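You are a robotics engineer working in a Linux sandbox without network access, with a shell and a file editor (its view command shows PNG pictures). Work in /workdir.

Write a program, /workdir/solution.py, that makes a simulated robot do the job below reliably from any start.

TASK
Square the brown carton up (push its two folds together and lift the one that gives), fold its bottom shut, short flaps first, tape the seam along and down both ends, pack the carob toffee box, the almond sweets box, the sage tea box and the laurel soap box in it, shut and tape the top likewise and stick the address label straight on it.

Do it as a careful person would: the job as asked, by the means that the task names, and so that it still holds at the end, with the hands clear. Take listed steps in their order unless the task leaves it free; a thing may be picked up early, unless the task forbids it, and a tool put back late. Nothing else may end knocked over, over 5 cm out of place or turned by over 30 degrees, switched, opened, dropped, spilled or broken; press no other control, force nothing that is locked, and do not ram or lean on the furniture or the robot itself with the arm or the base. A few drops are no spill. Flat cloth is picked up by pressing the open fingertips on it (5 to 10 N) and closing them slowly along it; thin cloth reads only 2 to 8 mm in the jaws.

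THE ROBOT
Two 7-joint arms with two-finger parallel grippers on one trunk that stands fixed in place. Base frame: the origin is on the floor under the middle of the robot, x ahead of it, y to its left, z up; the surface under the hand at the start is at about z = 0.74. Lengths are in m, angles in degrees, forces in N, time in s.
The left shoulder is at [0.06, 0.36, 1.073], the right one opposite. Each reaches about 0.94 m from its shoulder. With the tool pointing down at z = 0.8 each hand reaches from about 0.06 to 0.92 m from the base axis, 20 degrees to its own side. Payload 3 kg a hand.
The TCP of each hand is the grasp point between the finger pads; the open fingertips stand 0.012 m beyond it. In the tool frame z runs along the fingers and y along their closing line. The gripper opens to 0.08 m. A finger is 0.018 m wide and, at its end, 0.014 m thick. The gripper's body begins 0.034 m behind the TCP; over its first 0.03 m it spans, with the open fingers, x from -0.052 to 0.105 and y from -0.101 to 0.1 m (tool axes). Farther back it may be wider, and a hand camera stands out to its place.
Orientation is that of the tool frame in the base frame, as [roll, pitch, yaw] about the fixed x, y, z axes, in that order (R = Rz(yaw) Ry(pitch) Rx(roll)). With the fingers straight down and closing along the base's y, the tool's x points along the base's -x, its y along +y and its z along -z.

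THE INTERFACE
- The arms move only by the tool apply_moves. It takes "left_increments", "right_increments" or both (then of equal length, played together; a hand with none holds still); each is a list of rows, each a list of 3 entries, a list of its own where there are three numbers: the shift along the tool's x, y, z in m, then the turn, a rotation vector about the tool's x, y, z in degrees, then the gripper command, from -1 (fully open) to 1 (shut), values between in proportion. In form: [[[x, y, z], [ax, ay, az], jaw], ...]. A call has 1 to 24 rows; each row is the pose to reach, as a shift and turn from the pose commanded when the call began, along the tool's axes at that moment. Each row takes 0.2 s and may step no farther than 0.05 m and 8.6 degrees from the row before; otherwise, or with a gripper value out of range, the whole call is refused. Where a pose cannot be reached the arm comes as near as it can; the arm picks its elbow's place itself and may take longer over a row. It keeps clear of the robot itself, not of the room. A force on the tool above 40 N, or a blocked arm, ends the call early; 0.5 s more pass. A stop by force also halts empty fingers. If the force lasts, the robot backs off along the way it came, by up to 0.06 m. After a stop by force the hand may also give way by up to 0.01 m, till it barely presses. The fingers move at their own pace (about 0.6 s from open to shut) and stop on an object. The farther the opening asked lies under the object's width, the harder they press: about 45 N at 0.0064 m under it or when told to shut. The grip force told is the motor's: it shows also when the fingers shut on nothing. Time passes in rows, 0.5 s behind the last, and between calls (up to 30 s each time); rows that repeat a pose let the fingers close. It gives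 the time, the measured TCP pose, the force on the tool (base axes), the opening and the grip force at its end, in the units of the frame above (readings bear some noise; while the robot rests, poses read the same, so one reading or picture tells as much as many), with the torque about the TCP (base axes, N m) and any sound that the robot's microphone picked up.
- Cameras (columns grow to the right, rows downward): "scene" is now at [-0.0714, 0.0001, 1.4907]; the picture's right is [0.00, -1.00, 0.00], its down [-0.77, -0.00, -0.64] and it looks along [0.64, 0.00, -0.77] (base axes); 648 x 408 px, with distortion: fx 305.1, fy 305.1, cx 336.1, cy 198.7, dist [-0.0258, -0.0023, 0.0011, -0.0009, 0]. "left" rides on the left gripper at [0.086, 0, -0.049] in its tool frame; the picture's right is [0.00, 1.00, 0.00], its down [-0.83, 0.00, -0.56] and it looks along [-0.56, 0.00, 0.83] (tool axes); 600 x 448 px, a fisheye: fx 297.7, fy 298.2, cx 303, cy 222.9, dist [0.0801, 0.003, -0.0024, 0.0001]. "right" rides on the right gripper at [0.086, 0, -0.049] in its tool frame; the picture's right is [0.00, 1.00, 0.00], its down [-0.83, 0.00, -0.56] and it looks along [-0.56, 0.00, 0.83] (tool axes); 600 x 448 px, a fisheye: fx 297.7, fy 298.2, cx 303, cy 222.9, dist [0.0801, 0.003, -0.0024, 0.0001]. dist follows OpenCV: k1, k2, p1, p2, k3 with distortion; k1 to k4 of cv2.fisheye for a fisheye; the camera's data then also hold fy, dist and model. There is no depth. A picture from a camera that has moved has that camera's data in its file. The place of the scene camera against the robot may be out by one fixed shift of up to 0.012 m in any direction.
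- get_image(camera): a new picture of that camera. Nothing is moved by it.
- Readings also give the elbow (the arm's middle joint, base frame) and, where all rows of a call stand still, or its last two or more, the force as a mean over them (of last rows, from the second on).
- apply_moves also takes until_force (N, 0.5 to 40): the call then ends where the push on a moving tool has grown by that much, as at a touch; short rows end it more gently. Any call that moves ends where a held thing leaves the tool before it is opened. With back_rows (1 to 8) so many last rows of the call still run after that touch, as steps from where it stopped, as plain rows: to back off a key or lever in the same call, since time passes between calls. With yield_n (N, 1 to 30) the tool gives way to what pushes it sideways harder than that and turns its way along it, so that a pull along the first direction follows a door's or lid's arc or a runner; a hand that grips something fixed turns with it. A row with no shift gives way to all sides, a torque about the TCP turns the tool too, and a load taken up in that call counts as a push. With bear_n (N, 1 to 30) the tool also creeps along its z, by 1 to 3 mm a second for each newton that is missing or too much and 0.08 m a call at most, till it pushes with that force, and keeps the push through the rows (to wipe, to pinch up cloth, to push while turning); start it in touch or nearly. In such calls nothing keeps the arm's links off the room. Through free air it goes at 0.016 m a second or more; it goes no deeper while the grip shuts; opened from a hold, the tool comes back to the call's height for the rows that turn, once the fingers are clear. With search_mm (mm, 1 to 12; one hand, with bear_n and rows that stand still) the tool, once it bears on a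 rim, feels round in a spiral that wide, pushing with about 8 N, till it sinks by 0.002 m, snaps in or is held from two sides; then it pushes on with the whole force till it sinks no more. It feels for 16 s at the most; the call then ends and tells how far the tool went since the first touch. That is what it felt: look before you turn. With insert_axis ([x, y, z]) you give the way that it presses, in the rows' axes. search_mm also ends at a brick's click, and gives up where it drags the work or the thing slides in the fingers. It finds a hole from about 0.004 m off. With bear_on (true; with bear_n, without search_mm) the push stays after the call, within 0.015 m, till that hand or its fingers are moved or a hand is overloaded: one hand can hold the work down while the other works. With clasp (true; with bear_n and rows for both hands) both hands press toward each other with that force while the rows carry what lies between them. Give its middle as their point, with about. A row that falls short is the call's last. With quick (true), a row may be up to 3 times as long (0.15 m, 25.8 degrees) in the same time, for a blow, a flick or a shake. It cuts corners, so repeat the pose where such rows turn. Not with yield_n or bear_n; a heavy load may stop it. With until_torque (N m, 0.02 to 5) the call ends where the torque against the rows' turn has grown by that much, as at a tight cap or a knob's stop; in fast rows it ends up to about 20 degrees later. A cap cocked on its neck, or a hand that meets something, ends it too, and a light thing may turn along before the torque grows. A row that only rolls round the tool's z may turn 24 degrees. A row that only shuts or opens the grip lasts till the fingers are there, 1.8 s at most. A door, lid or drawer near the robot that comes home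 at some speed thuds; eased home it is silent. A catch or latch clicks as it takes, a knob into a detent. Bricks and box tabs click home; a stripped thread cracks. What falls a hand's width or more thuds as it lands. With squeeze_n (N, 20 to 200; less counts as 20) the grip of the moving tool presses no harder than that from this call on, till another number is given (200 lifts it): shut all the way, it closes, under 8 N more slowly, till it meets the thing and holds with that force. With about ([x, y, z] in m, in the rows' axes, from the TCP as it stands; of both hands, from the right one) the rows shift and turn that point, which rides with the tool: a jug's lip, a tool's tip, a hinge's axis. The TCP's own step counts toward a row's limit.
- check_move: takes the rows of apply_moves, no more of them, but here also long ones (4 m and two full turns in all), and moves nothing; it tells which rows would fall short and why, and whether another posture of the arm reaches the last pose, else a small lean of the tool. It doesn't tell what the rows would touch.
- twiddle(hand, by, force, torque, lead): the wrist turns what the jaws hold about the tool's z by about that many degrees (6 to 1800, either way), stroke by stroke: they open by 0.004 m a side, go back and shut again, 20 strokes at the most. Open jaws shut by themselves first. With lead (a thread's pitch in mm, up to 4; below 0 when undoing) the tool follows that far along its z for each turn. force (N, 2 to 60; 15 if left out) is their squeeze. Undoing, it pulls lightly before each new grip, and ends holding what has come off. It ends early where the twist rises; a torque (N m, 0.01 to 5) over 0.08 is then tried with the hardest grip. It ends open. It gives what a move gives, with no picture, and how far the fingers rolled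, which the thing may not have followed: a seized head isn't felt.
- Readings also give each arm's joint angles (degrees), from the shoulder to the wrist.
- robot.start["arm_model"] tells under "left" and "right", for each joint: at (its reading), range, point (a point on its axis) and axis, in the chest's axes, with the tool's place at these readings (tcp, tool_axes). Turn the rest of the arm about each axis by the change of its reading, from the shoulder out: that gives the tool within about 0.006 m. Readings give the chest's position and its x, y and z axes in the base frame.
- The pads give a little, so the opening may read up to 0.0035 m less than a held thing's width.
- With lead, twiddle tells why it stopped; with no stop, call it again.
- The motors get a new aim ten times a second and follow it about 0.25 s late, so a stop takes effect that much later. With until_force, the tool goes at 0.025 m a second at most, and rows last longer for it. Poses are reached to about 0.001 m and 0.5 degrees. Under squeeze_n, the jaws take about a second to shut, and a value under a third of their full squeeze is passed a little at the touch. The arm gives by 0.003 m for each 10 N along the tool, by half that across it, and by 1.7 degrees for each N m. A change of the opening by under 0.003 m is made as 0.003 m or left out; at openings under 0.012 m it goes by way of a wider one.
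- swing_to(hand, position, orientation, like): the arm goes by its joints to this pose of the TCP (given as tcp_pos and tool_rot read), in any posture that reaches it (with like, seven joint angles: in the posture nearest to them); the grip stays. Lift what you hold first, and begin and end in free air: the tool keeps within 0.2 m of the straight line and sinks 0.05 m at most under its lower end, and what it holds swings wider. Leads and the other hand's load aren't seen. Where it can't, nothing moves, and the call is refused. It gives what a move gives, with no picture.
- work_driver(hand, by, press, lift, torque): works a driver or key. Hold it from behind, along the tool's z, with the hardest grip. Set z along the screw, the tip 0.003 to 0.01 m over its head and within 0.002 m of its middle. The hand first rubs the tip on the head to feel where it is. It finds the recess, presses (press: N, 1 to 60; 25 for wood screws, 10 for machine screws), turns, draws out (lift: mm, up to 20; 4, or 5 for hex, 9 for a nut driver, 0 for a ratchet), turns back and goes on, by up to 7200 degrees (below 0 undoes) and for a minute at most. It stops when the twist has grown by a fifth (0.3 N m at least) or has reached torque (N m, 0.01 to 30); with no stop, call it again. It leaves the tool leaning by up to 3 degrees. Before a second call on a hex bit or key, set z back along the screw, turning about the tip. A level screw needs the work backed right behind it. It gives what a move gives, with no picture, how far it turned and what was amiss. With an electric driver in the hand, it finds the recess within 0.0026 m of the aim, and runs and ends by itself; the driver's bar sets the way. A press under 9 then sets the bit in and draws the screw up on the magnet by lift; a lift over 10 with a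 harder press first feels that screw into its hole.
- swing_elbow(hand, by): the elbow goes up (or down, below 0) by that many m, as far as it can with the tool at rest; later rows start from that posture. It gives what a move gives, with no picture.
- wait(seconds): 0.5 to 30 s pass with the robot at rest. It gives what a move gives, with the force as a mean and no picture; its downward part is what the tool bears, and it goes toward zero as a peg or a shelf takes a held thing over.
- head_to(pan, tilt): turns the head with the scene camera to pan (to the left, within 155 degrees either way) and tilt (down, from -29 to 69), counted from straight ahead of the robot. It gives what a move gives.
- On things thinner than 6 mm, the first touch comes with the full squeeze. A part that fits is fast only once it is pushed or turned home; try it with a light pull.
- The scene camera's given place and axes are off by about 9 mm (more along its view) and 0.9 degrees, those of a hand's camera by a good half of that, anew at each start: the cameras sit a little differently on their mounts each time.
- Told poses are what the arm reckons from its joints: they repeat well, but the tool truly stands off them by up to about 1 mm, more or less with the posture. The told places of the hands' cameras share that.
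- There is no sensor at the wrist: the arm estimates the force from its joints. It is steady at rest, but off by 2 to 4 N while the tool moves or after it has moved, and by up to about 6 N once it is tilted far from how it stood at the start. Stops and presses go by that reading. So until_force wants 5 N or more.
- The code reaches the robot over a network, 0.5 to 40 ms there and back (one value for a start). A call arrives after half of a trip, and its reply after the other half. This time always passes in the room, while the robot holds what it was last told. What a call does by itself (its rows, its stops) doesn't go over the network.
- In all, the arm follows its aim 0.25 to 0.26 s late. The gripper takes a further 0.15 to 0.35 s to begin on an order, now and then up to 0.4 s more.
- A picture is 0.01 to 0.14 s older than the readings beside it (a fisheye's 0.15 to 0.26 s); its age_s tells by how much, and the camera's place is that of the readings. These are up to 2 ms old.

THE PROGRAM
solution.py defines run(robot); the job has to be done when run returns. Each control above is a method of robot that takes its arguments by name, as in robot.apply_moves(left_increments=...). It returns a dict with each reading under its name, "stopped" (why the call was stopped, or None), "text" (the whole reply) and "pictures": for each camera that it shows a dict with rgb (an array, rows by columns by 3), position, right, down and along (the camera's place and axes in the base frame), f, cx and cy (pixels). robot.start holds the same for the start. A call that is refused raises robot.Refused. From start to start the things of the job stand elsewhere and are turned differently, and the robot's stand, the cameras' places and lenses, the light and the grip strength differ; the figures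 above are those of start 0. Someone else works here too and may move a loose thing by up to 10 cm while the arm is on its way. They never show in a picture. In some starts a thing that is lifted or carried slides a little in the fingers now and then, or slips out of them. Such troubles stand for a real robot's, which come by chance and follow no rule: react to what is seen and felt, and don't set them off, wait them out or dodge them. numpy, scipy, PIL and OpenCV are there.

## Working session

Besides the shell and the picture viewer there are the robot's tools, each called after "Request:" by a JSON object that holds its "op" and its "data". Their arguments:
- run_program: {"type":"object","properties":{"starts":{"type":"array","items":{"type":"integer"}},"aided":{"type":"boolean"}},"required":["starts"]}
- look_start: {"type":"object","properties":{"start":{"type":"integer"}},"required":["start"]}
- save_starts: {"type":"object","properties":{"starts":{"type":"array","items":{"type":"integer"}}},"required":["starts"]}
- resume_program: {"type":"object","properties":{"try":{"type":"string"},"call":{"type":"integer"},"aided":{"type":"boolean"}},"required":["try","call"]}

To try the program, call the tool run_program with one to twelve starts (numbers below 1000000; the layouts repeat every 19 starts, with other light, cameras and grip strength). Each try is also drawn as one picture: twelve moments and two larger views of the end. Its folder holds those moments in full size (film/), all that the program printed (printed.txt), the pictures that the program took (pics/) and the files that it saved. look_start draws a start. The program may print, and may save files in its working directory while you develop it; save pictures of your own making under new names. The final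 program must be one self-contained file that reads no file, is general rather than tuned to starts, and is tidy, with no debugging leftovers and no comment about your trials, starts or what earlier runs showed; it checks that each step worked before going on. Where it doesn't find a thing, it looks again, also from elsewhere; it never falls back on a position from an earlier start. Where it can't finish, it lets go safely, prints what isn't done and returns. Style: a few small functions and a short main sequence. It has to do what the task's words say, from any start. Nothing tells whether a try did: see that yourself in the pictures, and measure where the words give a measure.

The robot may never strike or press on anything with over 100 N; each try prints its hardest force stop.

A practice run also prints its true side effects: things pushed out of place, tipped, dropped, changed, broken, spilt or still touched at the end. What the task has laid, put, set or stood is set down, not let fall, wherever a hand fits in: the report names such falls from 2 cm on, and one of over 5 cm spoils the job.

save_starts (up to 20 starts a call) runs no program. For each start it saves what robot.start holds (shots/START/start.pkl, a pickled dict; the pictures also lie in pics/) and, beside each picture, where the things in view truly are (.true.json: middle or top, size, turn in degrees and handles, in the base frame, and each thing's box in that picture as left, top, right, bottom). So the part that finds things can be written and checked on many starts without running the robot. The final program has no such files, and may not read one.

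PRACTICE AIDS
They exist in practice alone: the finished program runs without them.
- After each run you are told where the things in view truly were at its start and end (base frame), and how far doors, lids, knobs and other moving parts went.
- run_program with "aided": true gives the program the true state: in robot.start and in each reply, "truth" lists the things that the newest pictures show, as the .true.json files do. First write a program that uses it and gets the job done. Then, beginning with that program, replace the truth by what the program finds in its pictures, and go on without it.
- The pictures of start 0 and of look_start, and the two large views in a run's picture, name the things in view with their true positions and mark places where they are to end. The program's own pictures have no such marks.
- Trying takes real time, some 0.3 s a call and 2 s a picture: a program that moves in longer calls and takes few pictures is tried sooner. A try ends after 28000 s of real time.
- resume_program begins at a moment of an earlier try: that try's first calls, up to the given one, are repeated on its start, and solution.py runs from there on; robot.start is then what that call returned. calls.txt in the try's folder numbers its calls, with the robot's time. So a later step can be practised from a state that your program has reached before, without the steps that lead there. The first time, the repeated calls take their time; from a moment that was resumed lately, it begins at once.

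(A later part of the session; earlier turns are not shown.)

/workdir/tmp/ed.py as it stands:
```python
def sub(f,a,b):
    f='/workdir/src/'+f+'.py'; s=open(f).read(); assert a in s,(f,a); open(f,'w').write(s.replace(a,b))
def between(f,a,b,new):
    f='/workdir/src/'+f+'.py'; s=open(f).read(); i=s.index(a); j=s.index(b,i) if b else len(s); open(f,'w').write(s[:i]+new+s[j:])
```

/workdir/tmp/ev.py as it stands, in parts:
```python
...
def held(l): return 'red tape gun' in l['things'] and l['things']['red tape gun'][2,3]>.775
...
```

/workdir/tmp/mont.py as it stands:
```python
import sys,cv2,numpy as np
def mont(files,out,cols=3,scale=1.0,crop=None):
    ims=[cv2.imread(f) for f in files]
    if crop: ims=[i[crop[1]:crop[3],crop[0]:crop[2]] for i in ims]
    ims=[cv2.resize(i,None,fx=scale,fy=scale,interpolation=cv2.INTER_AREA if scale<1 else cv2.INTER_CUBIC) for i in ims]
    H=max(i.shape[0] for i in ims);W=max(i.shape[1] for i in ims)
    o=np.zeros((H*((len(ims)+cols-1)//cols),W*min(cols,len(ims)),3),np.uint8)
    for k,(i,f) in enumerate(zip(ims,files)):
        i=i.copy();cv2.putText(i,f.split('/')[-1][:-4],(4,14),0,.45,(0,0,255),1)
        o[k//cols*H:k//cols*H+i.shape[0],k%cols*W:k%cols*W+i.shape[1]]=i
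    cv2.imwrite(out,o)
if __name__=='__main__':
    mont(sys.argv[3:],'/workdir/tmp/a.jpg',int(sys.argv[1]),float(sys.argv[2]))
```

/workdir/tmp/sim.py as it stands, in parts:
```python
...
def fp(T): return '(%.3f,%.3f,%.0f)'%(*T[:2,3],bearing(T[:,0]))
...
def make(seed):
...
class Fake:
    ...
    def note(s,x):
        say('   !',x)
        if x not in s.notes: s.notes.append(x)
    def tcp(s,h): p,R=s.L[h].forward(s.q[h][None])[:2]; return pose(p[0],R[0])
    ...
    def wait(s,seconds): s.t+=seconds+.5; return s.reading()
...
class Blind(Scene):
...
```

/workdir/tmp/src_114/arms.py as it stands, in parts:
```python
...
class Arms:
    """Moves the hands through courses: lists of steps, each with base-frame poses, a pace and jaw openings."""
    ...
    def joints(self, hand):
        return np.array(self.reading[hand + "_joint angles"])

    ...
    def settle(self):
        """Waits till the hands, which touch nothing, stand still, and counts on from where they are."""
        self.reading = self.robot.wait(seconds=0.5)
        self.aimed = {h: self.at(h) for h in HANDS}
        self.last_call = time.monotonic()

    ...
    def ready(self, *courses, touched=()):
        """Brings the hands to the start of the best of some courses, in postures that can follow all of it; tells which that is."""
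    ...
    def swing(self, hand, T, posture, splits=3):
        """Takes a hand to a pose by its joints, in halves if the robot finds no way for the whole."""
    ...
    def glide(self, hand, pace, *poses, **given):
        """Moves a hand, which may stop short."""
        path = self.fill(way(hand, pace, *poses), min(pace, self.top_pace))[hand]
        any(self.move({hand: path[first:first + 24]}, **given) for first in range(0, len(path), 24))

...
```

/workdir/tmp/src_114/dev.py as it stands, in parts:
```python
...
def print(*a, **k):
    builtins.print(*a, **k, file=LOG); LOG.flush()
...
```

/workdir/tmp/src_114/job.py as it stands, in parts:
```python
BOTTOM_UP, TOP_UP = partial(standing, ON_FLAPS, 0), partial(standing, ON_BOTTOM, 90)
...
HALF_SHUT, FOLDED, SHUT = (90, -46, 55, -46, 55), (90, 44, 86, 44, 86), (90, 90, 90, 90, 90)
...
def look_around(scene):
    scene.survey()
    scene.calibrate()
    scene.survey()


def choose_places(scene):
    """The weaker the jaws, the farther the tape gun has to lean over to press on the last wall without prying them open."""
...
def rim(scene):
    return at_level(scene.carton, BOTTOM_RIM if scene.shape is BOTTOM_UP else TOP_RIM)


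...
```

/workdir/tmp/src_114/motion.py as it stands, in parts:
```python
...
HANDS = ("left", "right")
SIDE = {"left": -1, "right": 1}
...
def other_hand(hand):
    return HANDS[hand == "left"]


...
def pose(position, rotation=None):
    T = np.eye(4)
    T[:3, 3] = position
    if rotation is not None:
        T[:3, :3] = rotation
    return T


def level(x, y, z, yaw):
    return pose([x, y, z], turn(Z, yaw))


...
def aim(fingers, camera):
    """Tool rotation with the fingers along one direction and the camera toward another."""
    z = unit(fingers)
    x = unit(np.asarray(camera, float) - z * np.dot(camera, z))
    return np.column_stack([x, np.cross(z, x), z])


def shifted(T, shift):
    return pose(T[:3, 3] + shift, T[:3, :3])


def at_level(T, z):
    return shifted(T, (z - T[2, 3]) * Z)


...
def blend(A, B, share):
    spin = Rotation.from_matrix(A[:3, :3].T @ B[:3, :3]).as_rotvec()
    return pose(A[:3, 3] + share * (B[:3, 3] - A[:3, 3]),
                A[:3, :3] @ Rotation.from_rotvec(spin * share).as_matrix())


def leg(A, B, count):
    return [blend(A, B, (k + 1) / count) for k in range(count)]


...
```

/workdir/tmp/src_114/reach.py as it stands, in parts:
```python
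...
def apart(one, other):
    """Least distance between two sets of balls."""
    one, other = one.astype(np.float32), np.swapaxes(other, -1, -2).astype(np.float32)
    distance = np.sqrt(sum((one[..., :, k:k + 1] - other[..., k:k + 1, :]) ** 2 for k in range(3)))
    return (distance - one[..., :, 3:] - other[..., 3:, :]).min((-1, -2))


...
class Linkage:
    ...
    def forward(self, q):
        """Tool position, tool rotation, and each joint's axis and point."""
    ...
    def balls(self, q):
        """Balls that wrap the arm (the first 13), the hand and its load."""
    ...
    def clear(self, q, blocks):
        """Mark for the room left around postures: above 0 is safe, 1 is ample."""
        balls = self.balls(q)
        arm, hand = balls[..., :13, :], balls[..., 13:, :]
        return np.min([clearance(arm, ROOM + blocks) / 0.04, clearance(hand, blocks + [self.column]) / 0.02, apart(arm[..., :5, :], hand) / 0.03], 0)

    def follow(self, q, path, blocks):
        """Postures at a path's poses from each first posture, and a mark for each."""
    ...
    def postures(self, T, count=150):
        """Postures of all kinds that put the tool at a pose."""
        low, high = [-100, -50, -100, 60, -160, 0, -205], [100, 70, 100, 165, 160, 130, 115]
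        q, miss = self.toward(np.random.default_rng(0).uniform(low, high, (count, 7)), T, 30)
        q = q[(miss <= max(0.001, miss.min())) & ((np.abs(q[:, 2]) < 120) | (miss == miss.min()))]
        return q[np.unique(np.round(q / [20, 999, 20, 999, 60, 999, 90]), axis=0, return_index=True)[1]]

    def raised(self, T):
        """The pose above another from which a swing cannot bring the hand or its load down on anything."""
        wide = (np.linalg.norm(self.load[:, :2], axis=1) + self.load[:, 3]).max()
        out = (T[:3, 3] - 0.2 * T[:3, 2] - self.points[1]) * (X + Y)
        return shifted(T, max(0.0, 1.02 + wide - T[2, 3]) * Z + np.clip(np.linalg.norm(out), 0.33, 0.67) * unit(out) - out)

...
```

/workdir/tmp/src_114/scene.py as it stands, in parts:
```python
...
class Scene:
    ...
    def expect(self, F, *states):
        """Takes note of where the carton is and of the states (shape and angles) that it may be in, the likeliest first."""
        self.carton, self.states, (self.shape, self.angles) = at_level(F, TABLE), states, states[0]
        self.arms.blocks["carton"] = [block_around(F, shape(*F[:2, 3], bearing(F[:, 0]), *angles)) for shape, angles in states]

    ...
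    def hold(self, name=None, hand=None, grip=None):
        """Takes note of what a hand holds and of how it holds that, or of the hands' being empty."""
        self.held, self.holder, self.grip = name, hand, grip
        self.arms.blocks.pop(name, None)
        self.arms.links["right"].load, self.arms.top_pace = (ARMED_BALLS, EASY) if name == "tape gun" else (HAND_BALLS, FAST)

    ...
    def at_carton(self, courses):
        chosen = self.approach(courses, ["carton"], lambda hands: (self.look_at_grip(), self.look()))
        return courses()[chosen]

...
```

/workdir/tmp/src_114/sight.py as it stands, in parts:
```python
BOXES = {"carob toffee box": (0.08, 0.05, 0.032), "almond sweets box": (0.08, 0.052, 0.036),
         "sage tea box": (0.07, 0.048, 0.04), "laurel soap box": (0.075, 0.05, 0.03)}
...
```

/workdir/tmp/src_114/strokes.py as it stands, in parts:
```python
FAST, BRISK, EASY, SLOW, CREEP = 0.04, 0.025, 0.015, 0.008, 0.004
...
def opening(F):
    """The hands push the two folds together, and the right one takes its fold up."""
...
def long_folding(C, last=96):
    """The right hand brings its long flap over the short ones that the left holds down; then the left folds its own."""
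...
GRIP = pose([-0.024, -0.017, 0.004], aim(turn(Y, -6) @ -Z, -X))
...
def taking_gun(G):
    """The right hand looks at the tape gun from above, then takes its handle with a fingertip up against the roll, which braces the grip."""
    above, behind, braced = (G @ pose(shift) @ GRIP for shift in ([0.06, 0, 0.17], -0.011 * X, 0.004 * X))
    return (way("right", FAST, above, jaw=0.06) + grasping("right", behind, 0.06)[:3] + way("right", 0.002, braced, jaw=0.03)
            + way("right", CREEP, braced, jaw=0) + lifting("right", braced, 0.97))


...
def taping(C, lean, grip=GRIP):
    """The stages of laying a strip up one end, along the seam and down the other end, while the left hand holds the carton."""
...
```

```bash
cd /workdir && python3 - <<'EOF'
L=[l.split() for l in open('/workdir/runs/114_start109/calls.txt') if l.strip()]
ab={'wait':'w','apply_moves':'a','get_image':'P','swing_to':'S','head_to':'H'}
s='';p=0
for l in L:
    n,t,k=int(l[0]),float(l[1]),l[3]
    if n%25==1: s+='\n%d@%.0f: '%(n,t)
    s+=ab.get(k,k)+('%.1f '%(t-p) if k in('apply_moves','swing_to') else ' '); p=t
print(s)
EOF
grep "STEP" runs/115_start109/log.txt | tr '\n' ';'
```

```text
1@1: w a2.5 a1.7 w H w P P a3.1 w P a2.6 w P a2.5 w P a2.6 w P a3.3 w P a3.3 a0.8 
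26@33: w a4.4 w P a2.6 w P a3.2 w P a2.5 w P a3.3 w P a3.7 a0.7 w a1.4 a0.8 w P a1.9 w 
51@73: w w w a2.5 a1.2 a5.9 w P a0.9 a1.1 a2.7 a2.0 a1.5 a1.9 a4.5 w a2.1 a2.8 a1.3 a1.5 a1.3 w P a6.2 a0.9 
76@141: a1.0 a2.8 S3.3 a2.0 w P a0.9 a1.1 a2.8 a2.1 a1.6 a1.7 a2.6 w a1.9 a2.8 a1.3 a1.6 a1.1 w P a3.0 a1.7 a6.3 w 
101@185: P a1.7 a1.1 a2.7 a2.5 a1.5 a1.9 a3.3 w a2.1 a2.7 a1.2 a1.5 a1.5 w P a3.4 S2.3 a1.8 a3.6 w P P P a1.1 
126@227: a2.4 a2.1 a2.1 a1.2 a1.3 w P P P a6.7 a1.1 a2.7 a7.6 a1.0 w P a0.9 a1.5 a2.2 a3.5 a2.1 w P a3.2 S3.9 
151@276: a1.9 a4.9 w P P P a1.9 a1.3 a1.8 a5.3 a5.3 a3.6 a1.5 w P P P a3.1 S6.6 a1.9 a4.5 w P P P 
176@322: a1.1 a5.3 a4.6 a1.7 a2.9 a5.4 a1.1 w P P P a3.9 S3.4 a1.3 a3.4 w P P P a2.0 a1.4 a2.1 a0.8 a5.3 a0.7 
201@371: a1.4 a1.3 a1.5 w P P P a2.1 S2.8 a1.1 a3.0 w P P P a1.3 a1.7 a2.7 a4.8 a1.9 a1.0 w P P P 
226@403: a2.3 S2.9 a1.1 a1.1 w P P P a1.2 a5.4 w P P P a2.8 S3.1 a1.1 a2.6 w P P P a1.3 a5.3 a0.7 
251@436: w P P P a2.3 a1.2 w P P P a1.3 a3.1 a1.3 a2.3 w P P P a4.2 a3.0 w P P P a1.4 
276@461: a0.7 a5.3 a5.0 a5.3 a2.3 w P P P a5.0 w P a1.5 a1.2 a2.7 a2.1 a1.2 P a1.6 a2.7 P a4.4 S3.5 a1.0 a2.3 
301@511: w P P P a2.6 a1.7 a3.0 a1.1 a0.7 a0.8 a0.7 a0.7 a0.7 a0.8 a0.7 a0.8 a0.7 a0.7 a0.8 a0.7 a0.7 a0.7 a2.0 a1.1 a0.9 
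326@535: a1.0 a0.9 a1.0 a0.9 a1.7 a0.8 a0.7 a0.7 a0.8 a0.7 a0.7 a0.8 a1.3 a3.8 a4.3 a4.5 a1.8 a1.3 a5.3 a2.6 a0.7 a0.7 a0.8 a0.7 a0.7 
351@574: a0.8 a0.7 a0.7 a0.8 a0.7 a0.8 a0.7 a2.3 a3.6 a3.3 a2.3 w P P P a5.6 a2.8 w a2.9 a2.7 a1.6 a1.5 a1.4 w P 
376@620: a7.0 a1.4 a2.5 w P P P a2.2 a1.3 a1.8 a0.9 a5.2 a5.3 a1.3 w P P P a3.5 S1.2 a1.4 a1.0 w P P 
401@652: P a2.0 a1.3 a1.8 a0.7 a4.4 a5.4 a1.1 a1.9 w P P P a2.2 S1.8 a1.5 a1.5 S1.9 a1.5 w P P P a1.2 a5.3 
426@692: w P P P a5.3 a3.3 a4.2 w P a1.6 a1.2 a2.7 a2.5 a1.5 a2.0 a3.9 w P P P a2.4 a2.7 a2.6 a1.5 a1.6 
451@734: w a5.4 a1.0 a6.9 a1.4 w P a0.9 a1.1 a2.8 a1.7 a1.5 a1.9 a1.7 S6.7 a1.6 w P P P a2.2 a2.7 a0.9 a1.5 a1.6 
476@781: w a4.3 w P a0.9 a1.1 a2.7 a1.8 a1.5 a1.7 a3.9 w P P P a2.3 a2.8 a2.2 a1.5 a1.6 w a4.4 a0.9 a1.7 S4.4 
501@826: a2.1 w P a0.8 a1.2 a2.7 a1.7 a1.6 a1.9 a1.7 S4.9 a1.5 w P P P a2.1 a2.8 a0.9 a1.6 a1.3 w a2.1 S2.0 a1.5 
526@866: a5.1 w P P P a1.2 a3.1 a1.0 a1.9 w P P P a4.3 a2.9 w P P P a1.4 a0.7 a5.3 a5.0 a5.3 a2.5 
551@906: w P P P a5.0 w P a1.4 a1.2 a2.7 a2.1 a1.2 P a1.6 a2.7 P a3.7 S2.6 a2.9 a3.8 S3.4 a1.9 w P P 
576@945: P a2.5 a1.8 a2.9 a1.1 a0.8 a0.7 a0.7 a0.8 a0.7 a0.8 a0.7 a0.7 a0.8 a0.7 a0.7 a0.8 a0.7 a1.9 a1.2 a0.9 a0.9 a0.8 a0.9 a0.9 
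601@972: a1.8 a0.7 a0.7 a0.8 a0.7 a0.7 a0.8 a0.7 a0.8 a1.3 a3.7 a4.3 a4.6 a1.7 a1.4 a5.3 a2.5 a0.8 a0.7 a0.7 a0.8 a0.7 a0.7 a0.8 a0.7 
626@1009: a0.7 a0.8 a0.7 a0.7 a2.4 a3.5 a3.3 a2.4 w P P P a5.6 a3.1 w a3.7 a2.9 a1.1 a1.5 a1.4 w P a3.8 S4.7 a1.9 
651@1058: w P a0.8 a1.8 a1.7 a5.4 a2.9 a3.3 S2.8 a1.5 a1.5 S4.5 a1.7 w P P P P a1.2 a0.8 a3.5 a2.3 a1.7 a1.8 a2.4 
676@1104: a2.7 w a0.9 a4.2 a3.1 S1.8 a1.5 a0.9 w P P P P a1.2 a0.7 a3.5 a2.4 a1.5 a1.7 a2.8 a2.7 a0.9 a1.2 a1.5 a1.7 
701@1142: a1.1 a1.1 a1.6 a1.7 a0.9 a1.9 w P P P P a1.8 a1.1 w a3.5 a4.1 
STEP 0 look_around call 1 t 1.0;STEP 1 choose_places call 48 t 62.9;STEP 2 lay_out call 50 t 65.6;STEP 3 ready_boxes call 110 t 175.7;STEP 4 square_up call 144 t 242.2;STEP 5 splay call 219 t 375.2;STEP 6 fold_short_flaps call 233 t 392.1;STEP 7 fold_long_flaps call 260 t 422.6;STEP 8 tape call 276 t 453.5;STEP 9 return_gun call 353 t 565.3;STEP 10 turn_over call 363 t 586.0;STEP 11 splay call 402 t 651.0;STEP 12 pack call 418 t 673.8;STEP 13 recentre call 509 t 832.5;STEP 14 fold_short_flaps call 509 t 832.5;STEP 15 fold_long_flaps call 525 t 850.6;STEP 16 tape call 543 t 883.4;
```

```bash
cd /workdir && python3 tmp/mont.py 2 1.0 runs/114_start109/pics/706_scene.png runs/114_start109/film/10_1087s.png runs/114_start109/pics/726_scene.png runs/114_start109/pics/705_right.png runs/114_start109/pics/725_right.png runs/114_start109/pics/748_scene.png
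```

```text
(no output)
```

View /workdir/tmp/a.jpg

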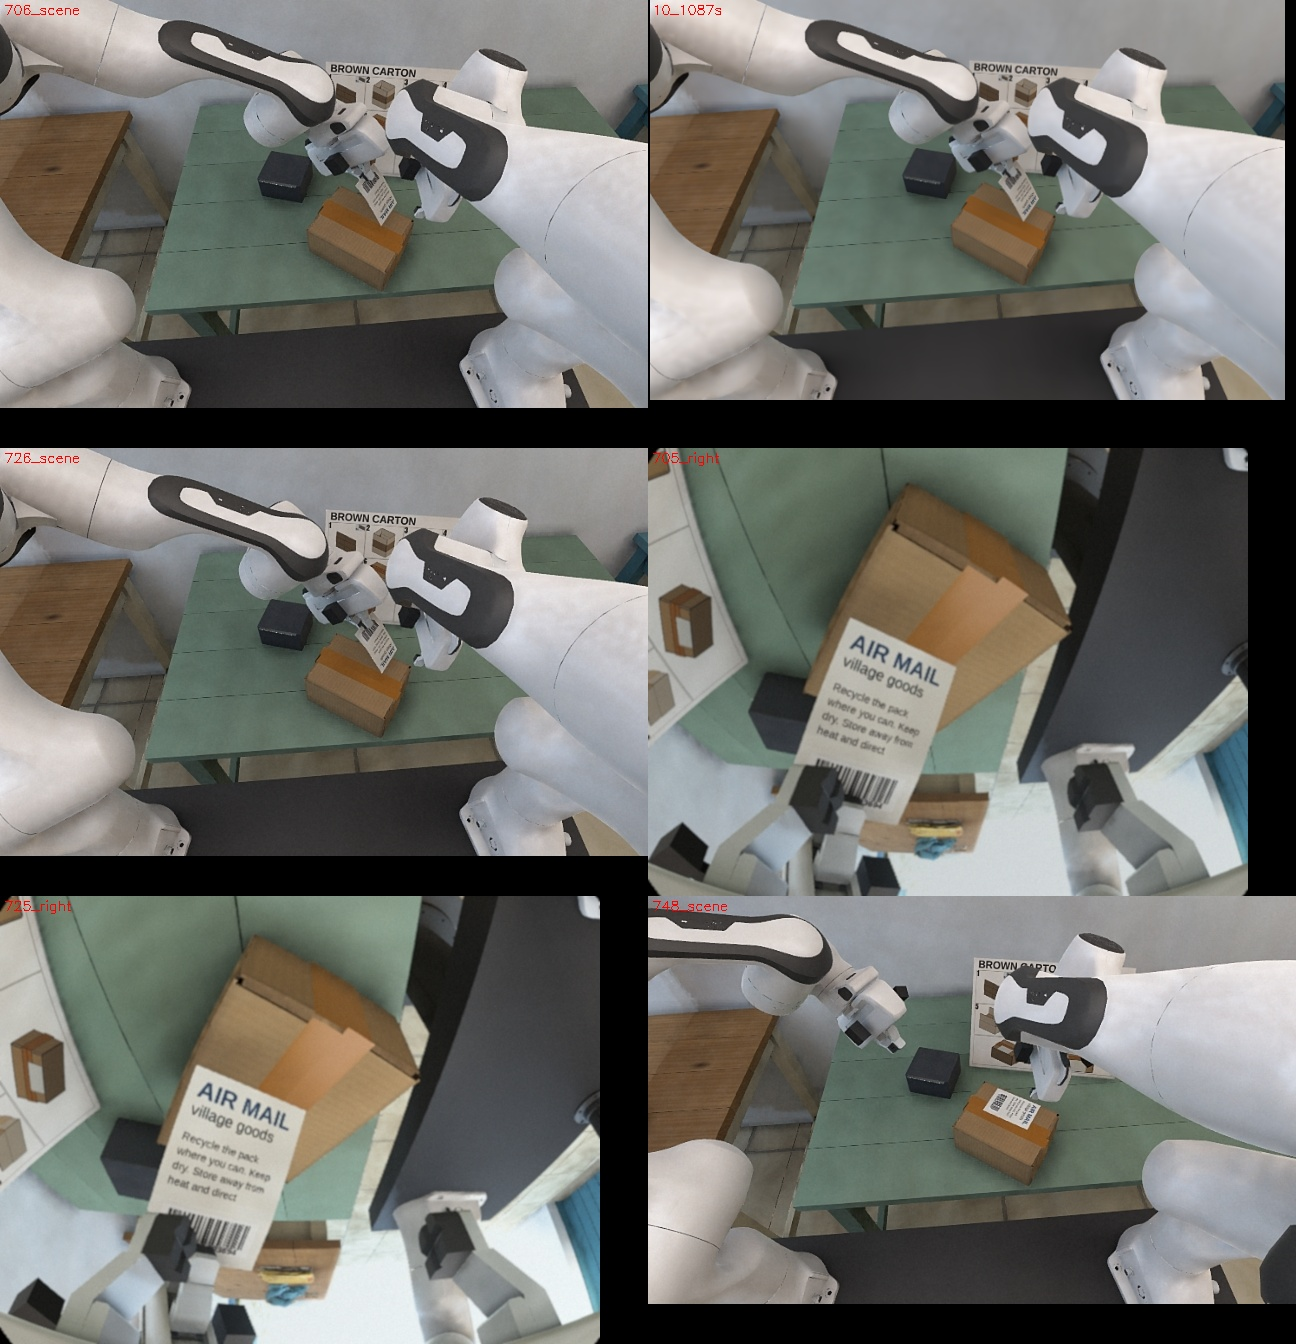

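```bash
cd /workdir && cat > solution.py <<'EOF'
def run(robot):
    print(robot.start["text"])
    for c in ("scene", "left", "right"):
        robot.get_image(camera=c)
    print(robot.wait(seconds=0.5)["text"])
    robot.head_to(pan=-50, tilt=60)
    robot.wait(seconds=0.5)
    robot.get_image(camera="scene")
EOF
```

```text
(no output)
```

Request:
{"op": "resume_program", "data": {"try": "114_start109", "call": 674}}

```text
start 109: the program ran to its end; ended at 1102 s after 7 calls; force stops 0; side effects: pp label is still touched; picture: runs/116_start109/film.png
truly, at the start (base frame, m): brown carton middle [0.35, -0.18, 0.742], turned -91.0 degrees; carob toffee box middle [0.302, -0.003, 0.756], turned 175.0 degrees; brown carton inside top [0.31, -0.179, 0.818], turned -91.0 degrees; almond sweets box middle [0.3, 0.11, 0.758], turned 141.0 degrees; sage tea box middle [0.419, -0.008, 0.76], turned -133.0 degrees; laurel soap box middle [0.436, 0.149, 0.755], turned -95.0 degrees; address label middle [0.547, 0.091, 0.815], turned -108.0 degrees; brown carton back top flap middle [0.433, -0.33, 0.751], turned to 0.0 degrees (shut 90.0, open 0.0); brown carton back wall middle [0.349, -0.329, 0.751], turned to 178.0 degrees (shut 90.0, open 0.0); label feeder middle [0.571, 0.083, 0.777], turned -108.0 degrees; brown carton front top flap middle [0.434, -0.18, 0.742], turned to 0.0 degrees (shut 90.0, open 0.0); brown carton back bottom flap middle [0.265, -0.329, 0.751], turned to 0.0 degrees (shut 90.0, open 0.0); brown carton left top flap middle [0.43, -0.155, 0.748], turned to 0.0 degrees (shut 90.0, open 0.0); brown carton left wall middle [0.35, -0.154, 0.748], turned to 2.0 degrees (shut 90.0, open 0.0); leaflet middle [0.674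, -0.242, 0.873], turned -102.0 degrees; brown carton front bottom flap middle [0.266, -0.179, 0.742], turned to 0.0 degrees (shut 90.0, open 0.0)
truly, at the end (base frame, m): brown carton middle [0.29, -0.066, 0.787], turned 55.0 degrees; address label middle [0.388, -0.119, 0.851], turned 145.0 degrees; brown carton back top flap middle [0.388, -0.127, 0.833], turned to 90.3 degrees (shut 90.0, open 0.0); brown carton right top flap middle [0.392, -0.056, 0.829], turned to 90.0 degrees (shut 90.0, open 0.0); brown carton left top flap middle [0.316, -0.159, 0.829], turned to 90.0 degrees (shut 90.0, open 0.0); brown carton front top flap middle [0.321, -0.088, 0.833], turned to 90.3 degrees (shut 90.0, open 0.0); brown carton back wall middle [0.419, -0.149, 0.787], turned to 92.5 degrees (shut 90.0, open 0.0); brown carton right wall middle [0.413, -0.024, 0.787], turned to 87.5 degrees (shut 90.0, open 0.0); brown carton left wall middle [0.296, -0.191, 0.787], turned to 87.5 degrees (shut 90.0, open 0.0); brown carton left bottom flap middle [0.316, -0.159, 0.745], turned to 89.7 degrees (shut 90.0, open 0.0); label feeder middle [0.571, 0.083, 0.777], turned -108.0 degrees; leaflet middle [0.674, -0.242, 0.873], turned -102.0 degrees
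truly, parts that move: brown carton back top flap turns from 90 (shut) to 0 (open) degrees: 0 at the start, -69.9 to 90.3 on the way, 90.3 at the end; brown carton back wall turns from 90 (shut) to 0 (open) degrees: 178 at the start, 45.8 to 178 on the way, 92.5 at the end; brown carton front top flap turns from 90 (shut) to 0 (open) degrees: 0 at the start, -65.1 to 90.3 on the way, 90.3 at the end; brown carton back bottom flap turns from 90 (shut) to 0 (open) degrees: 0 at the start, -46.2 to 90.3 on the way, 90 at the end; brown carton left top flap turns from 90 (shut) to 0 (open) degrees: 0 at the start, 0 to 91.5 on the way, 90 at the end; brown carton left wall turns from 90 (shut) to 0 (open) degrees: 2 at the start, 2 to 134.2 on the way, 87.5 at the end; brown carton front bottom flap turns from 90 (shut) to 0 (open) degrees: 0 at the start, -45.2 to 90.3 on the way, 90 at the end; brown carton left bottom flap turns from 90 (shut) to 0 (open) degrees: 0 at the start, -0.3 to 107.2 on the way, 89.7 at the end
t: 1097.8
left_tcp_pos: [0.416, -0.0775, 0.8654]
left_tool_rot: [135.3, -0.9, -35.5]
left_force: [2.0, -0.7, -1.0]
left_torque: [0.19, 0.61, 0.02]
left_gripper_width: 0.0003
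left_gripper_force: 29.5
left_joint angles: [-20.6, 47.3, 62.6, 128.2, 8.7, 27.4, -190.9]
left_elbow: [0.327, 0.382, 1.2589]
right_tcp_pos: [0.3641, -0.1439, 0.849]
right_tool_rot: [-179.6, 15.0, -91.5]
right_force: [-10.4, -8.6, 22.8]
right_torque: [-0.06, -0.1, -0.03]
right_gripper_width: 0.0287
right_gripper_force: 0.0
right_joint angles: [-46.0, -3.4, 86.8, 161.0, 59.3, 16.5, -104.3]
right_elbow: [0.1099, -0.2931, 1.389]
right joints allow a turn about the tool's z of: [230.0, -200.0]
chest position: [-0.0006, -0.0002, 1.073]
chest axes: [[1.0, 0.0, 0.0005], [0.0, 1.0, 0.0], [-0.0005, 0.0, 1.0]]
head pan, tilt: [-4.9, 52.1]
t: 1099.0
left_tcp_pos: [0.416, -0.0774, 0.8655]
left_tool_rot: [135.3, -0.9, -35.5]
left_force: [1.8, 1.5, -0.8]
left_mean force: [1.86, 1.37, -0.79]
left_torque: [0.22, 0.6, 0.08]
left_gripper_width: 0.0003
left_gripper_force: 28.8
left_joint angles: [-20.6, 47.3, 62.6, 128.2, 8.7, 27.4, -190.9]
left_elbow: [0.327, 0.382, 1.2589]
right_tcp_pos: [0.3642, -0.1439, 0.849]
right_tool_rot: [-179.7, 15.0, -91.4]
right_force: [-9.9, -7.2, 23.3]
right_mean force: [-10.04, -7.4, 23.56]
right_torque: [-0.03, -0.12, -0.02]
right_gripper_width: 0.0287
right_gripper_force: 0.1
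right_joint angles: [-46.2, -3.3, 86.9, 161.0, 59.1, 16.5, -104.1]
right_elbow: [0.1099, -0.2931, 1.389]
chest position: [-0.0006, -0.0002, 1.073]
chest axes: [[1.0, 0.0, 0.0005], [0.0, 1.0, 0.0], [-0.0005, 0.0, 1.0]]
head pan, tilt: [-4.9, 52.1]
```

```bash
cd /workdir && sed -n 668,686p runs/114_start109/calls.txt; ls runs/116_start109/pics; python3 tmp/mont.py 2 1.0 runs/116_start109/pics/*.png; for r in $(grep -l "STEP 19" runs/*/log.txt | tail -14); do echo $r $(grep bench $r | cut -c1-30); awk '/STEP 18/,/STEP 19/' $r | grep "R\[.* 0.84[0-9]\]" | sed -E 's/ [bflr][btw]-?[0-9]+\.[0-9]//g' | cut -c18-70 | tr '\n' ' '; echo; done
```

```text
668 1087.1 s get_image
669 1088.3 s apply_moves
670 1089.1 s apply_moves
671 1092.6 s apply_moves
672 1094.9 s apply_moves
673 1096.6 s apply_moves
674 1098.4 s apply_moves
675 1100.8 s apply_moves
676 1103.5 s apply_moves
677 1104.6 s wait
678 1105.5 s apply_moves
679 1109.7 s apply_moves
680 1112.8 s apply_moves
681 1114.6 s swing_to
682 1116.1 s apply_moves
683 1117.0 s apply_moves
684 1118.1 s wait
685 1118.1 s get_image
686 1118.6 s get_image
732_scene.json
732_scene.png
733_left.json
733_left.png
734_right.json
734_right.png
738_scene.json
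738_scene.png
```

View /workdir/tmp/a.jpg

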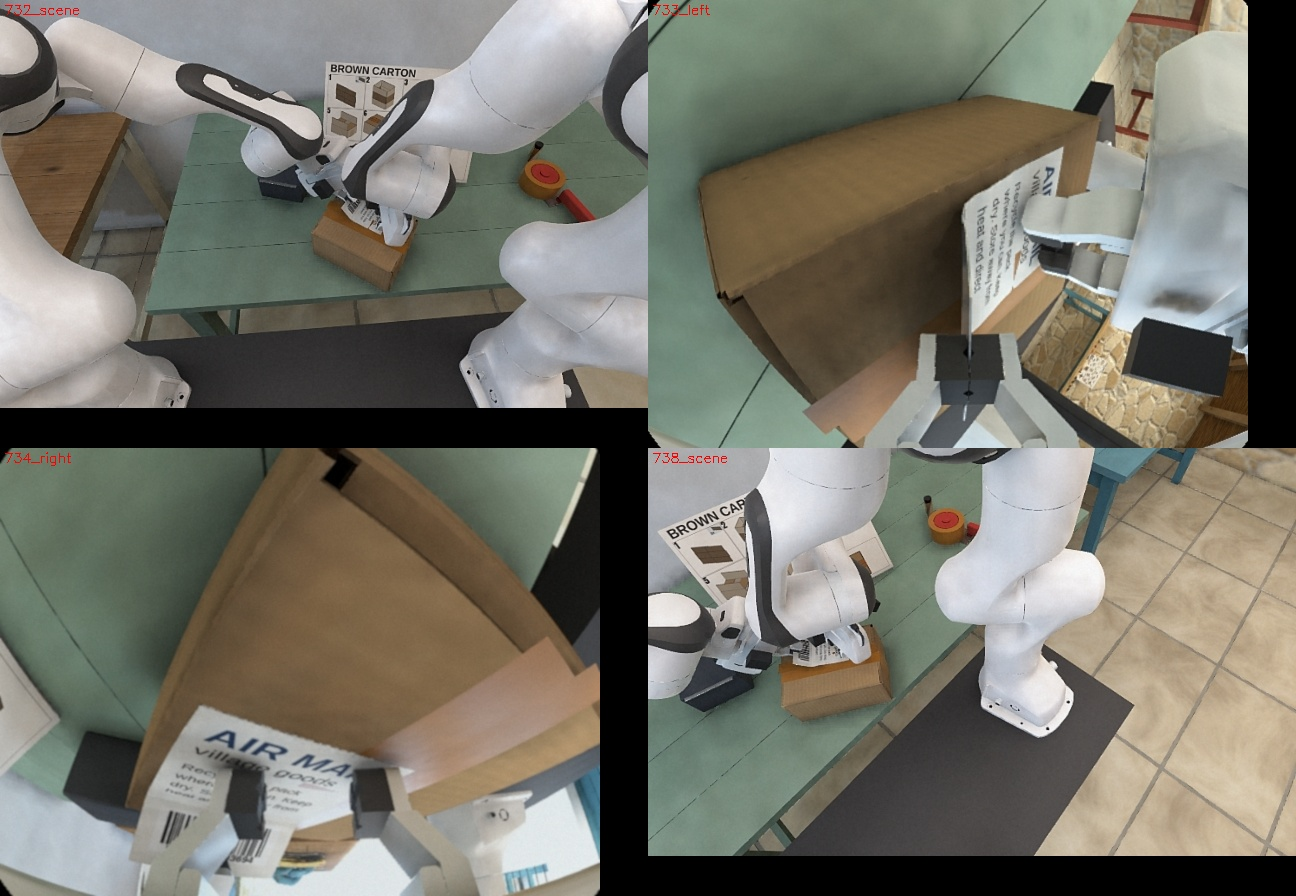

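```bash
cd /workdir && ls runs | tr '\n' ' '; df -h . | tail -1; for r in $(grep -l "stick_label" runs/*/log.txt | tail -14); do echo $r $(grep " bench" $r | cut -c1-30); awk '/STEP .* stick_label/,/STEP .* inspect/' $r | grep "R\[.* 0.84[0-9]\]" | sed -E 's/ [bflr][btw]-?[0-9]+\.[0-9]//g' | cut -c18-70 | tr '\n' ' '; echo; done; time OMP_NUM_THREADS=1 python3 tmp/sim.py f 14 14
```

```text
002_start2 003_start4 004_start4 005_start4 006_start4 007_start4 008_start4 009_start4 010_start4 011_start4 012_start4 013_start2 014_start2 015_start2 016_start3 017_start3 018_start3 019_start3 020_start3 021_start4 022_start4 023_start4 024_start4 025_start4 026_start4 027_start4 028_start4 029_start4 030_start4 031_start4 032_start4 033_start4 034_start4 035_start4 036_start4 037_start4 038_start4 039_start4 040_start4 041_start4 042_start4 043_start4 044_start4 045_start4 046_start4 047_start4 048_start4 049_start4 050_start4 051_start4 052_start4 053_start0 053_start1 053_start14 053_start16 053_start3 053_start9 054_start10 054_start2 054_start4 055_start13 055_start2 055_start7 056_start7 057_start7 058_start7 059_start7 060_start0 060_start10 060_start13 060_start2 060_start5 060_start7 061_start10 062_start0 063_start5 064_start0 064_start10 064_start13 064_start3 064_start5 064_start8 065_start8 066_start3 067_start0 067_start10 067_start13 067_start2 067_start3 067_start4 067_start5 067_start7 068_start5 069_start5 070_start5 071_start5 072_start5 073_start5 074_start5 075_start1 075_start11 075_start12 075_start14 075_start15 075_start16 075_start17 075_start18 075_start3 075_start6 075_start8 075_start9 076_start17 077_start14 078_start17 079_start18 080_start1 080_start11 080_start12 080_start14 080_start15 080_start16 080_start17 080_start18 080_start3 080_start6 080_start8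 080_start9 081_start14 081_start19 081_start21 081_start23 081_start24 081_start26 081_start29 081_start3 081_start31 081_start32 081_start36 081_start8 082_start3 083_start14 084_start32 085_start38 085_start39 085_start40 085_start41 085_start42 085_start43 085_start44 085_start45 085_start46 085_start47 085_start48 085_start49 086_start42 087_start50 087_start51 087_start52 087_start53 087_start54 087_start55 087_start56 087_start57 087_start58 087_start59 087_start60 087_start61 088_start54 089_start54 090_start54 091_start55 092_start60 093_start60 094_start62 094_start63 094_start64 094_start65 094_start66 094_start67 094_start68 094_start69 094_start70 094_start71 094_start72 094_start73 095_start65 095_start66 095_start67 095_start69 096_start59 096_start61 096_start62 096_start65 096_start66 097_start74 097_start75 097_start76 097_start77 097_start78 097_start79 097_start80 097_start81 097_start82 097_start83 097_start84 097_start85 098_start84 099_start84 100_start84 101_start82 102_start82 103_start86 103_start87 103_start88 103_start89 103_start90 103_start91 103_start92 103_start93 103_start94 103_start95 103_start96 103_start97 104_start84 104_start87 104_start89 104_start90 104_start93 104_start94 105_start89 106_start89 107_start90 108_start90 109_start90 110_start90 111_start90 112_start90 113_start90 114_start100 114_start101 114_start102 114_start103 114_start104 114_start105 114_start106 114_start107 114_start108 114_start109 114_start98 114_start99 115_start109 116_start109 /dev/vda        252G  4.5G   77G   6% /
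runs/085_start46/log.txt bench (0.440,-0.220,-137) le
R[0.436 -0.260 0.849] F[-2.9 -1.7 9.3] w30 R[0.465 -0.232 0.849] F[-1.9 0.0 8.2] w30 R[0.494 -0.205 0.849] F[-5.2 -0.5 7.3] w30 
runs/085_start47/log.txt bench (0.460,-0.100,-137) le
R[0.408 -0.083 0.849] F[2.1 1.2 5.6] w30 R[0.439 -0.057 0.849] F[-0.2 -1.8 8.3] w30 R[0.468 -0.030 0.849] F[-0.7 -1.9 7.6] w30 
runs/085_start48/log.txt bench (0.460,-0.180,-143) le
[0.408 -0.165 0.849] F[0.7 -1.1 8.5] w30 [0.440 -0.141 0.849] F[-2.1 -2.4 8.4] w30 [0.472 -0.116 0.849] F[-1.5 -3.5 9.1] w30 
runs/085_start49/log.txt bench (0.460,-0.200,-143) le

runs/087_start50/log.txt bench (0.460,-0.160,-143) le
[0.443 -0.211 0.849] F[-2.5 -2.0 11.4] w30 R[0.473 -0.186 0.849] F[-3.9 0.1 8.7] w30 
runs/087_start51/log.txt bench (0.460,-0.200,-137) le
R[0.446 -0.252 0.849] F[-1.8 -0.3 12.0] w30 R[0.473 -0.223 0.849] F[-0.7 -0.7 6.7] w30 R[0.500 -0.193 0.849] F[-1.0 -0.8 7.3] w30 
runs/087_start52/log.txt bench (0.360,-0.100,-115) le
R[0.372 -0.152 0.849] F[-2.4 -0.1 7.2] w29 R[0.388 -0.116 0.849] F[-3.0 -0.3 6.2] w29 R[0.404 -0.080 0.849] F[-3.7 -0.9 6.4] w29 
runs/087_start53/log.txt bench (0.440,-0.280,-143) le
[0.457 -0.295 0.849] F[-1.7 0.6 6.9] w30 [0.490 -0.272 0.849] F[-2.4 0.2 5.6] w29 
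runs/087_start55/log.txt bench (0.440,-0.280,-137) le
R[0.417 -0.321 0.849] F[-2.0 1.4 9.8] w30 R[0.449 -0.296 0.849] F[-2.5 2.8 9.0] w30 R[0.481 -0.272 0.849] F[-3.0 1.8 8.5] w30 
runs/087_start56/log.txt bench (0.460,-0.160,-143) le
R[0.441 -0.208 0.849] F[-1.3 -0.7 10.1] w29 R[0.472 -0.183 0.849] F[-2.4 -1.3 8.8] w30 R[0.504 -0.157 0.849] F[-2.6 -0.2 10.6] w30 
runs/087_start57/log.txt bench (0.460,-0.220,-143) le
[0.441 -0.266 0.849] F[-3.8 -0.5 11.1] w30 [0.472 -0.239 0.849] F[-4.7 0.6 9.1] w30 [0.503 -0.214 0.849] F[-2.7 0.3 12.3] w30 
runs/087_start58/log.txt bench (0.460,-0.260,-143) le
[0.448 -0.308 0.849] F[-2.6 -0.2 11.0] w29 R[0.511 -0.259 0.849] F[-1.5 -2.3 10.1] w30 
runs/087_start59/log.txt bench (0.440,-0.180,-137) le
[0.460 -0.199 0.849] F[-3.1 1.1 9.8] w30 R[0.489 -0.172 0.849] F[-2.1 0.9 10.6] w30 
runs/087_start60/log.txt bench (0.440,-0.220,-137) le
R[0.458 -0.220 0.849] F[-3.0 -0.3 9.1] w30 
14 ok t877 cpu54 n2 k7  
real	0m55.244s
user	0m53.753s
sys	0m0.862s
```

```bash
cd /workdir && cat > tmp/benches.py <<'EOF'
import sys; sys.argv=sys.argv[:1]
exec(open('/workdir/tmp/sim.py').read().split("if __name__=='__main__'")[0])
out={}
for seed in range(19):
  for grip in (15,30):
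    TR=[]; W,rng=make(seed); R=Fake(W,rng,0,0); R.grip=grip; R.scene=type('S',(),dict(step='',shape=lying,busy=False))
    arms=Arms(R); arms.keep_in_touch=lambda:None; scene=R.scene=Blind(arms); look_around(scene); choose_places(scene)
    out[seed,grip]=(scene.bench,scene.lean); builtins.print(seed,grip,fp(scene.bench),round(scene.lean),flush=True)
pickle.dump(out,open('/workdir/tmp/benches.pkl','wb'))
EOF
cat > tmp/trap.py <<'EOF'
# trap.py layouts n : can ready() get from random postures to the start of each main course?
import sys; A=sys.argv[1:]; sys.argv=sys.argv[:1]
exec(open('/workdir/tmp/sim.py').read().split("if __name__=='__main__'")[0])
B=pickle.load(open('/workdir/tmp/benches.pkl','rb')); _wd=Arms.withdraw; N=[0]
def wd(s,*a): N[0]+=1; _wd(s,*a)
Arms.withdraw=wd
for lay in [int(x) for x in A[0].split(',')]:
  res=[]; notes=set()
  for k in range(int(A[1])):
    TR=[]; W,_=make(lay); rng=np.random.default_rng(k); R=Fake(W,rng,0,0); R.scene=type('S',(),dict(step='',shape=lying,busy=False))
    arms=Arms(R); arms.keep_in_touch=lambda:None; scene=R.scene=Blind(arms); scene.table=W['table']; R.packed=set(BOXES)
    for n in W['places']:
        if n not in BOXES: scene.note(n,W['places'][n])
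    scene.bench,scene.lean=B[lay,(15,30)[k%2]]; scene.step='tape'
    C=shifted(scene.bench,np.r_[rng.normal(0,.007,2),0])@level(0,0,0,rng.normal(0,2)); scene.expect(C,((TOP_UP,BOTTOM_UP)[k//2%2],FOLDED)); W['carton']=scene.carton
    ends={'right':taking_gun(W['places']['tape gun'])[-1]['right'],'left':long_folding(rim(scene))[-1]['left']}
    for h in HANDS:
        q=arms.links[h].postures(ends[h]); el=arms.links[h].forward(q)[3][:,3,2]; q=q[(el>1.24)&(arms.links[h].clear(q,[])>0)&(np.minimum(q-arms.links[h].limits[0],arms.links[h].limits[1]-q).min(1)>5)]; R.q[h]=q[rng.integers(len(q))]
    R.cmd={h:R.tcp(h) for h in HANDS}; arms.settle()
    scene.hold('tape gun','right',None); R.held['right']=('tape gun',np.linalg.inv(GRIP)); R.w['right']=.022; arms.opening['right']=0; N[0]=0
    try: scene.at_carton(lambda:[sum(taping(rim(scene),scene.lean).values(),[])]); res.append(str(N[0]))
    except Failed as e: res.append('X')
    notes|=set(R.notes)
  builtins.print(lay,''.join(res),notes,flush=True)
EOF
export OMP_NUM_THREADS=1; time python3 tmp/benches.py | paste - - 
```

```text
0 15 (0.460,-0.220,-137) 78	0 30 (0.460,-0.220,-143) 56
1 15 (0.460,-0.260,-143) 78	1 30 (0.460,-0.260,-143) 56
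2 15 (0.440,-0.220,-137) 78	2 30 (0.440,-0.180,-137) 56
3 15 (0.440,-0.220,-137) 78	3 30 (0.440,-0.180,-137) 56
4 15 (0.460,-0.180,-137) 78	4 30 (0.460,-0.160,-143) 56
5 15 (0.420,-0.180,-132) 78	5 30 (0.460,-0.160,-143) 56
6 15 (0.480,-0.240,-143) 78	6 30 (0.480,-0.240,-149) 56
7 15 (0.460,-0.200,-137) 78	7 30 (0.460,-0.160,-143) 56
8 15 (0.440,-0.220,-137) 78	8 30 (0.460,-0.160,-143) 56
9 15 (0.440,-0.100,-131) 78	9 30 (0.460,-0.100,-143) 56
10 15 (0.500,-0.180,-148) 78	10 30 (0.460,-0.180,-143) 56
11 15 (0.480,-0.200,-143) 78	11 30 (0.460,-0.200,-143) 56
12 15 (0.460,-0.200,-137) 78	12 30 (0.460,-0.160,-143) 56
13 15 (0.440,-0.220,-137) 78	13 30 (0.460,-0.160,-143) 56
14 15 (0.360,-0.100,-115) 78	14 30 (0.360,-0.100,-115) 56
15 15 (0.460,-0.280,-143) 78	15 30 (0.460,-0.280,-143) 56
16 15 (0.440,-0.180,-131) 78	16 30 (0.460,-0.160,-143) 56
17 15 (0.440,-0.280,-137) 78	17 30 (0.440,-0.280,-137) 56
18 15 (0.460,-0.200,-137) 78	18 30 (0.460,-0.160,-143) 56
real	5m48.761s
user	5m32.646s
sys	0m9.249s
```

```bash
cd /workdir && export OMP_NUM_THREADS=1; time ( (SRC=/workdir/tmp/src_114 python3 tmp/trap.py 14 60 &  SRC=/workdir/tmp/src_114 python3 tmp/trap.py 0,1,2,5,6,9,10,15,17 16; wait) )
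```

```text
0 0000000001000000 {'HIT arms in tape'}
1 0000010000000000 {'HIT arms in tape'}
2 0001010000000010 {'HIT arms in tape'}
5 00X00000000000X0 set()
14 000000000000010000300000000X0000000000000000000X000000000000 set()
6 0000000000000000 set()
9 00000000000000X0 set()
10 00200000000000X0 set()
15 0001000000000000 {'HIT arms in tape'}
17 0001000001000000 {'HIT arms in tape'}
real	2m13.710s
user	2m56.998s
sys	0m14.837s
```

```bash
cd /workdir && export OMP_NUM_THREADS=1; python3 - <<'EOF'
exec(open('tmp/ed.py').read())
between('arms','    def withdraw(self, variant=0):',None,'''    def can_pass(self, hand, path):
        """Whether a hand, in its present posture, can go through some poses clear of the other arm."""
        link, here, other = self.links[hand], self.aimed[hand], other_hand(hand)
        track, mark = link.follow(self.joints(hand)[None], [here] + [T for A, B in zip([here] + path, path) for T in leg(A, B, 4)], [])
        return mark[0] > -0.2 and apart(link.balls(track[0, 2:]), self.links[other].balls(self.joints(other))).min() > 0

    def withdraw(self, variant=0):
        """Both hands go up and out to their own sides; an arm that is cramped, or any in variant 1, swings into its first posture."""
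        for h in sorted(HANDS, key=lambda h: -SIDE[h] * self.aimed[h][1, 3]):
            here = self.aimed[h]
            up = self.links[h].raised(here)
            side = pose([0.48 + 0.02 * variant, -SIDE[h] * (0.51 - 0.1 * variant), min(up[2, 3], 1.26) + 0.02 * variant], up[:3, :3])
            rolled = [[up, side @ level(0, 0, 0, roll)] for roll in (60, -60)]
            paths = [up, side], [blend(here, up, 0.4), side], *rolled, [up, blend(up, side, 0.5)], [up]
            path = next((path for path in paths if self.can_pass(h, path)), None)
            if path:
                self.glide(h, FAST, *path)
            else:
                self.glide(h, EASY, at_level(here, up[2, 3]))
            if (variant == 1 or not path) and self.aimed[h][2, 3] > 1.02:
                self.swing(h, pose(side[:3, 3], aim(-Z, -X)), self.links[h].zero)
''')
EOF
time ( (python3 tmp/trap.py 14 150 &  python3 tmp/trap.py 0,1,2,5,6,9,10,15,17 16; wait) )
```

```text
0 0000000001000000 {'HIT arms in tape'}
1 0000010000000000 {'HIT arms in tape'}
2 0001010000000010 {'HIT arms in tape'}
5 00X00000000000X0 set()
6 0000000000000000 set()
9 00000000000000X0 set()
10 00200000000000X0 set()
15 0001000000000000 {'HIT arms in tape'}
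17 0001000001000000 {'HIT arms in tape'}
14 000000000000010000200000000200000000000000000002000000000000000000000000000000000000020000000000100000020000000000000000000000000000000000220000002000 set()
real	2m31.370s
user	4m20.386s
sys	0m19.418s
```

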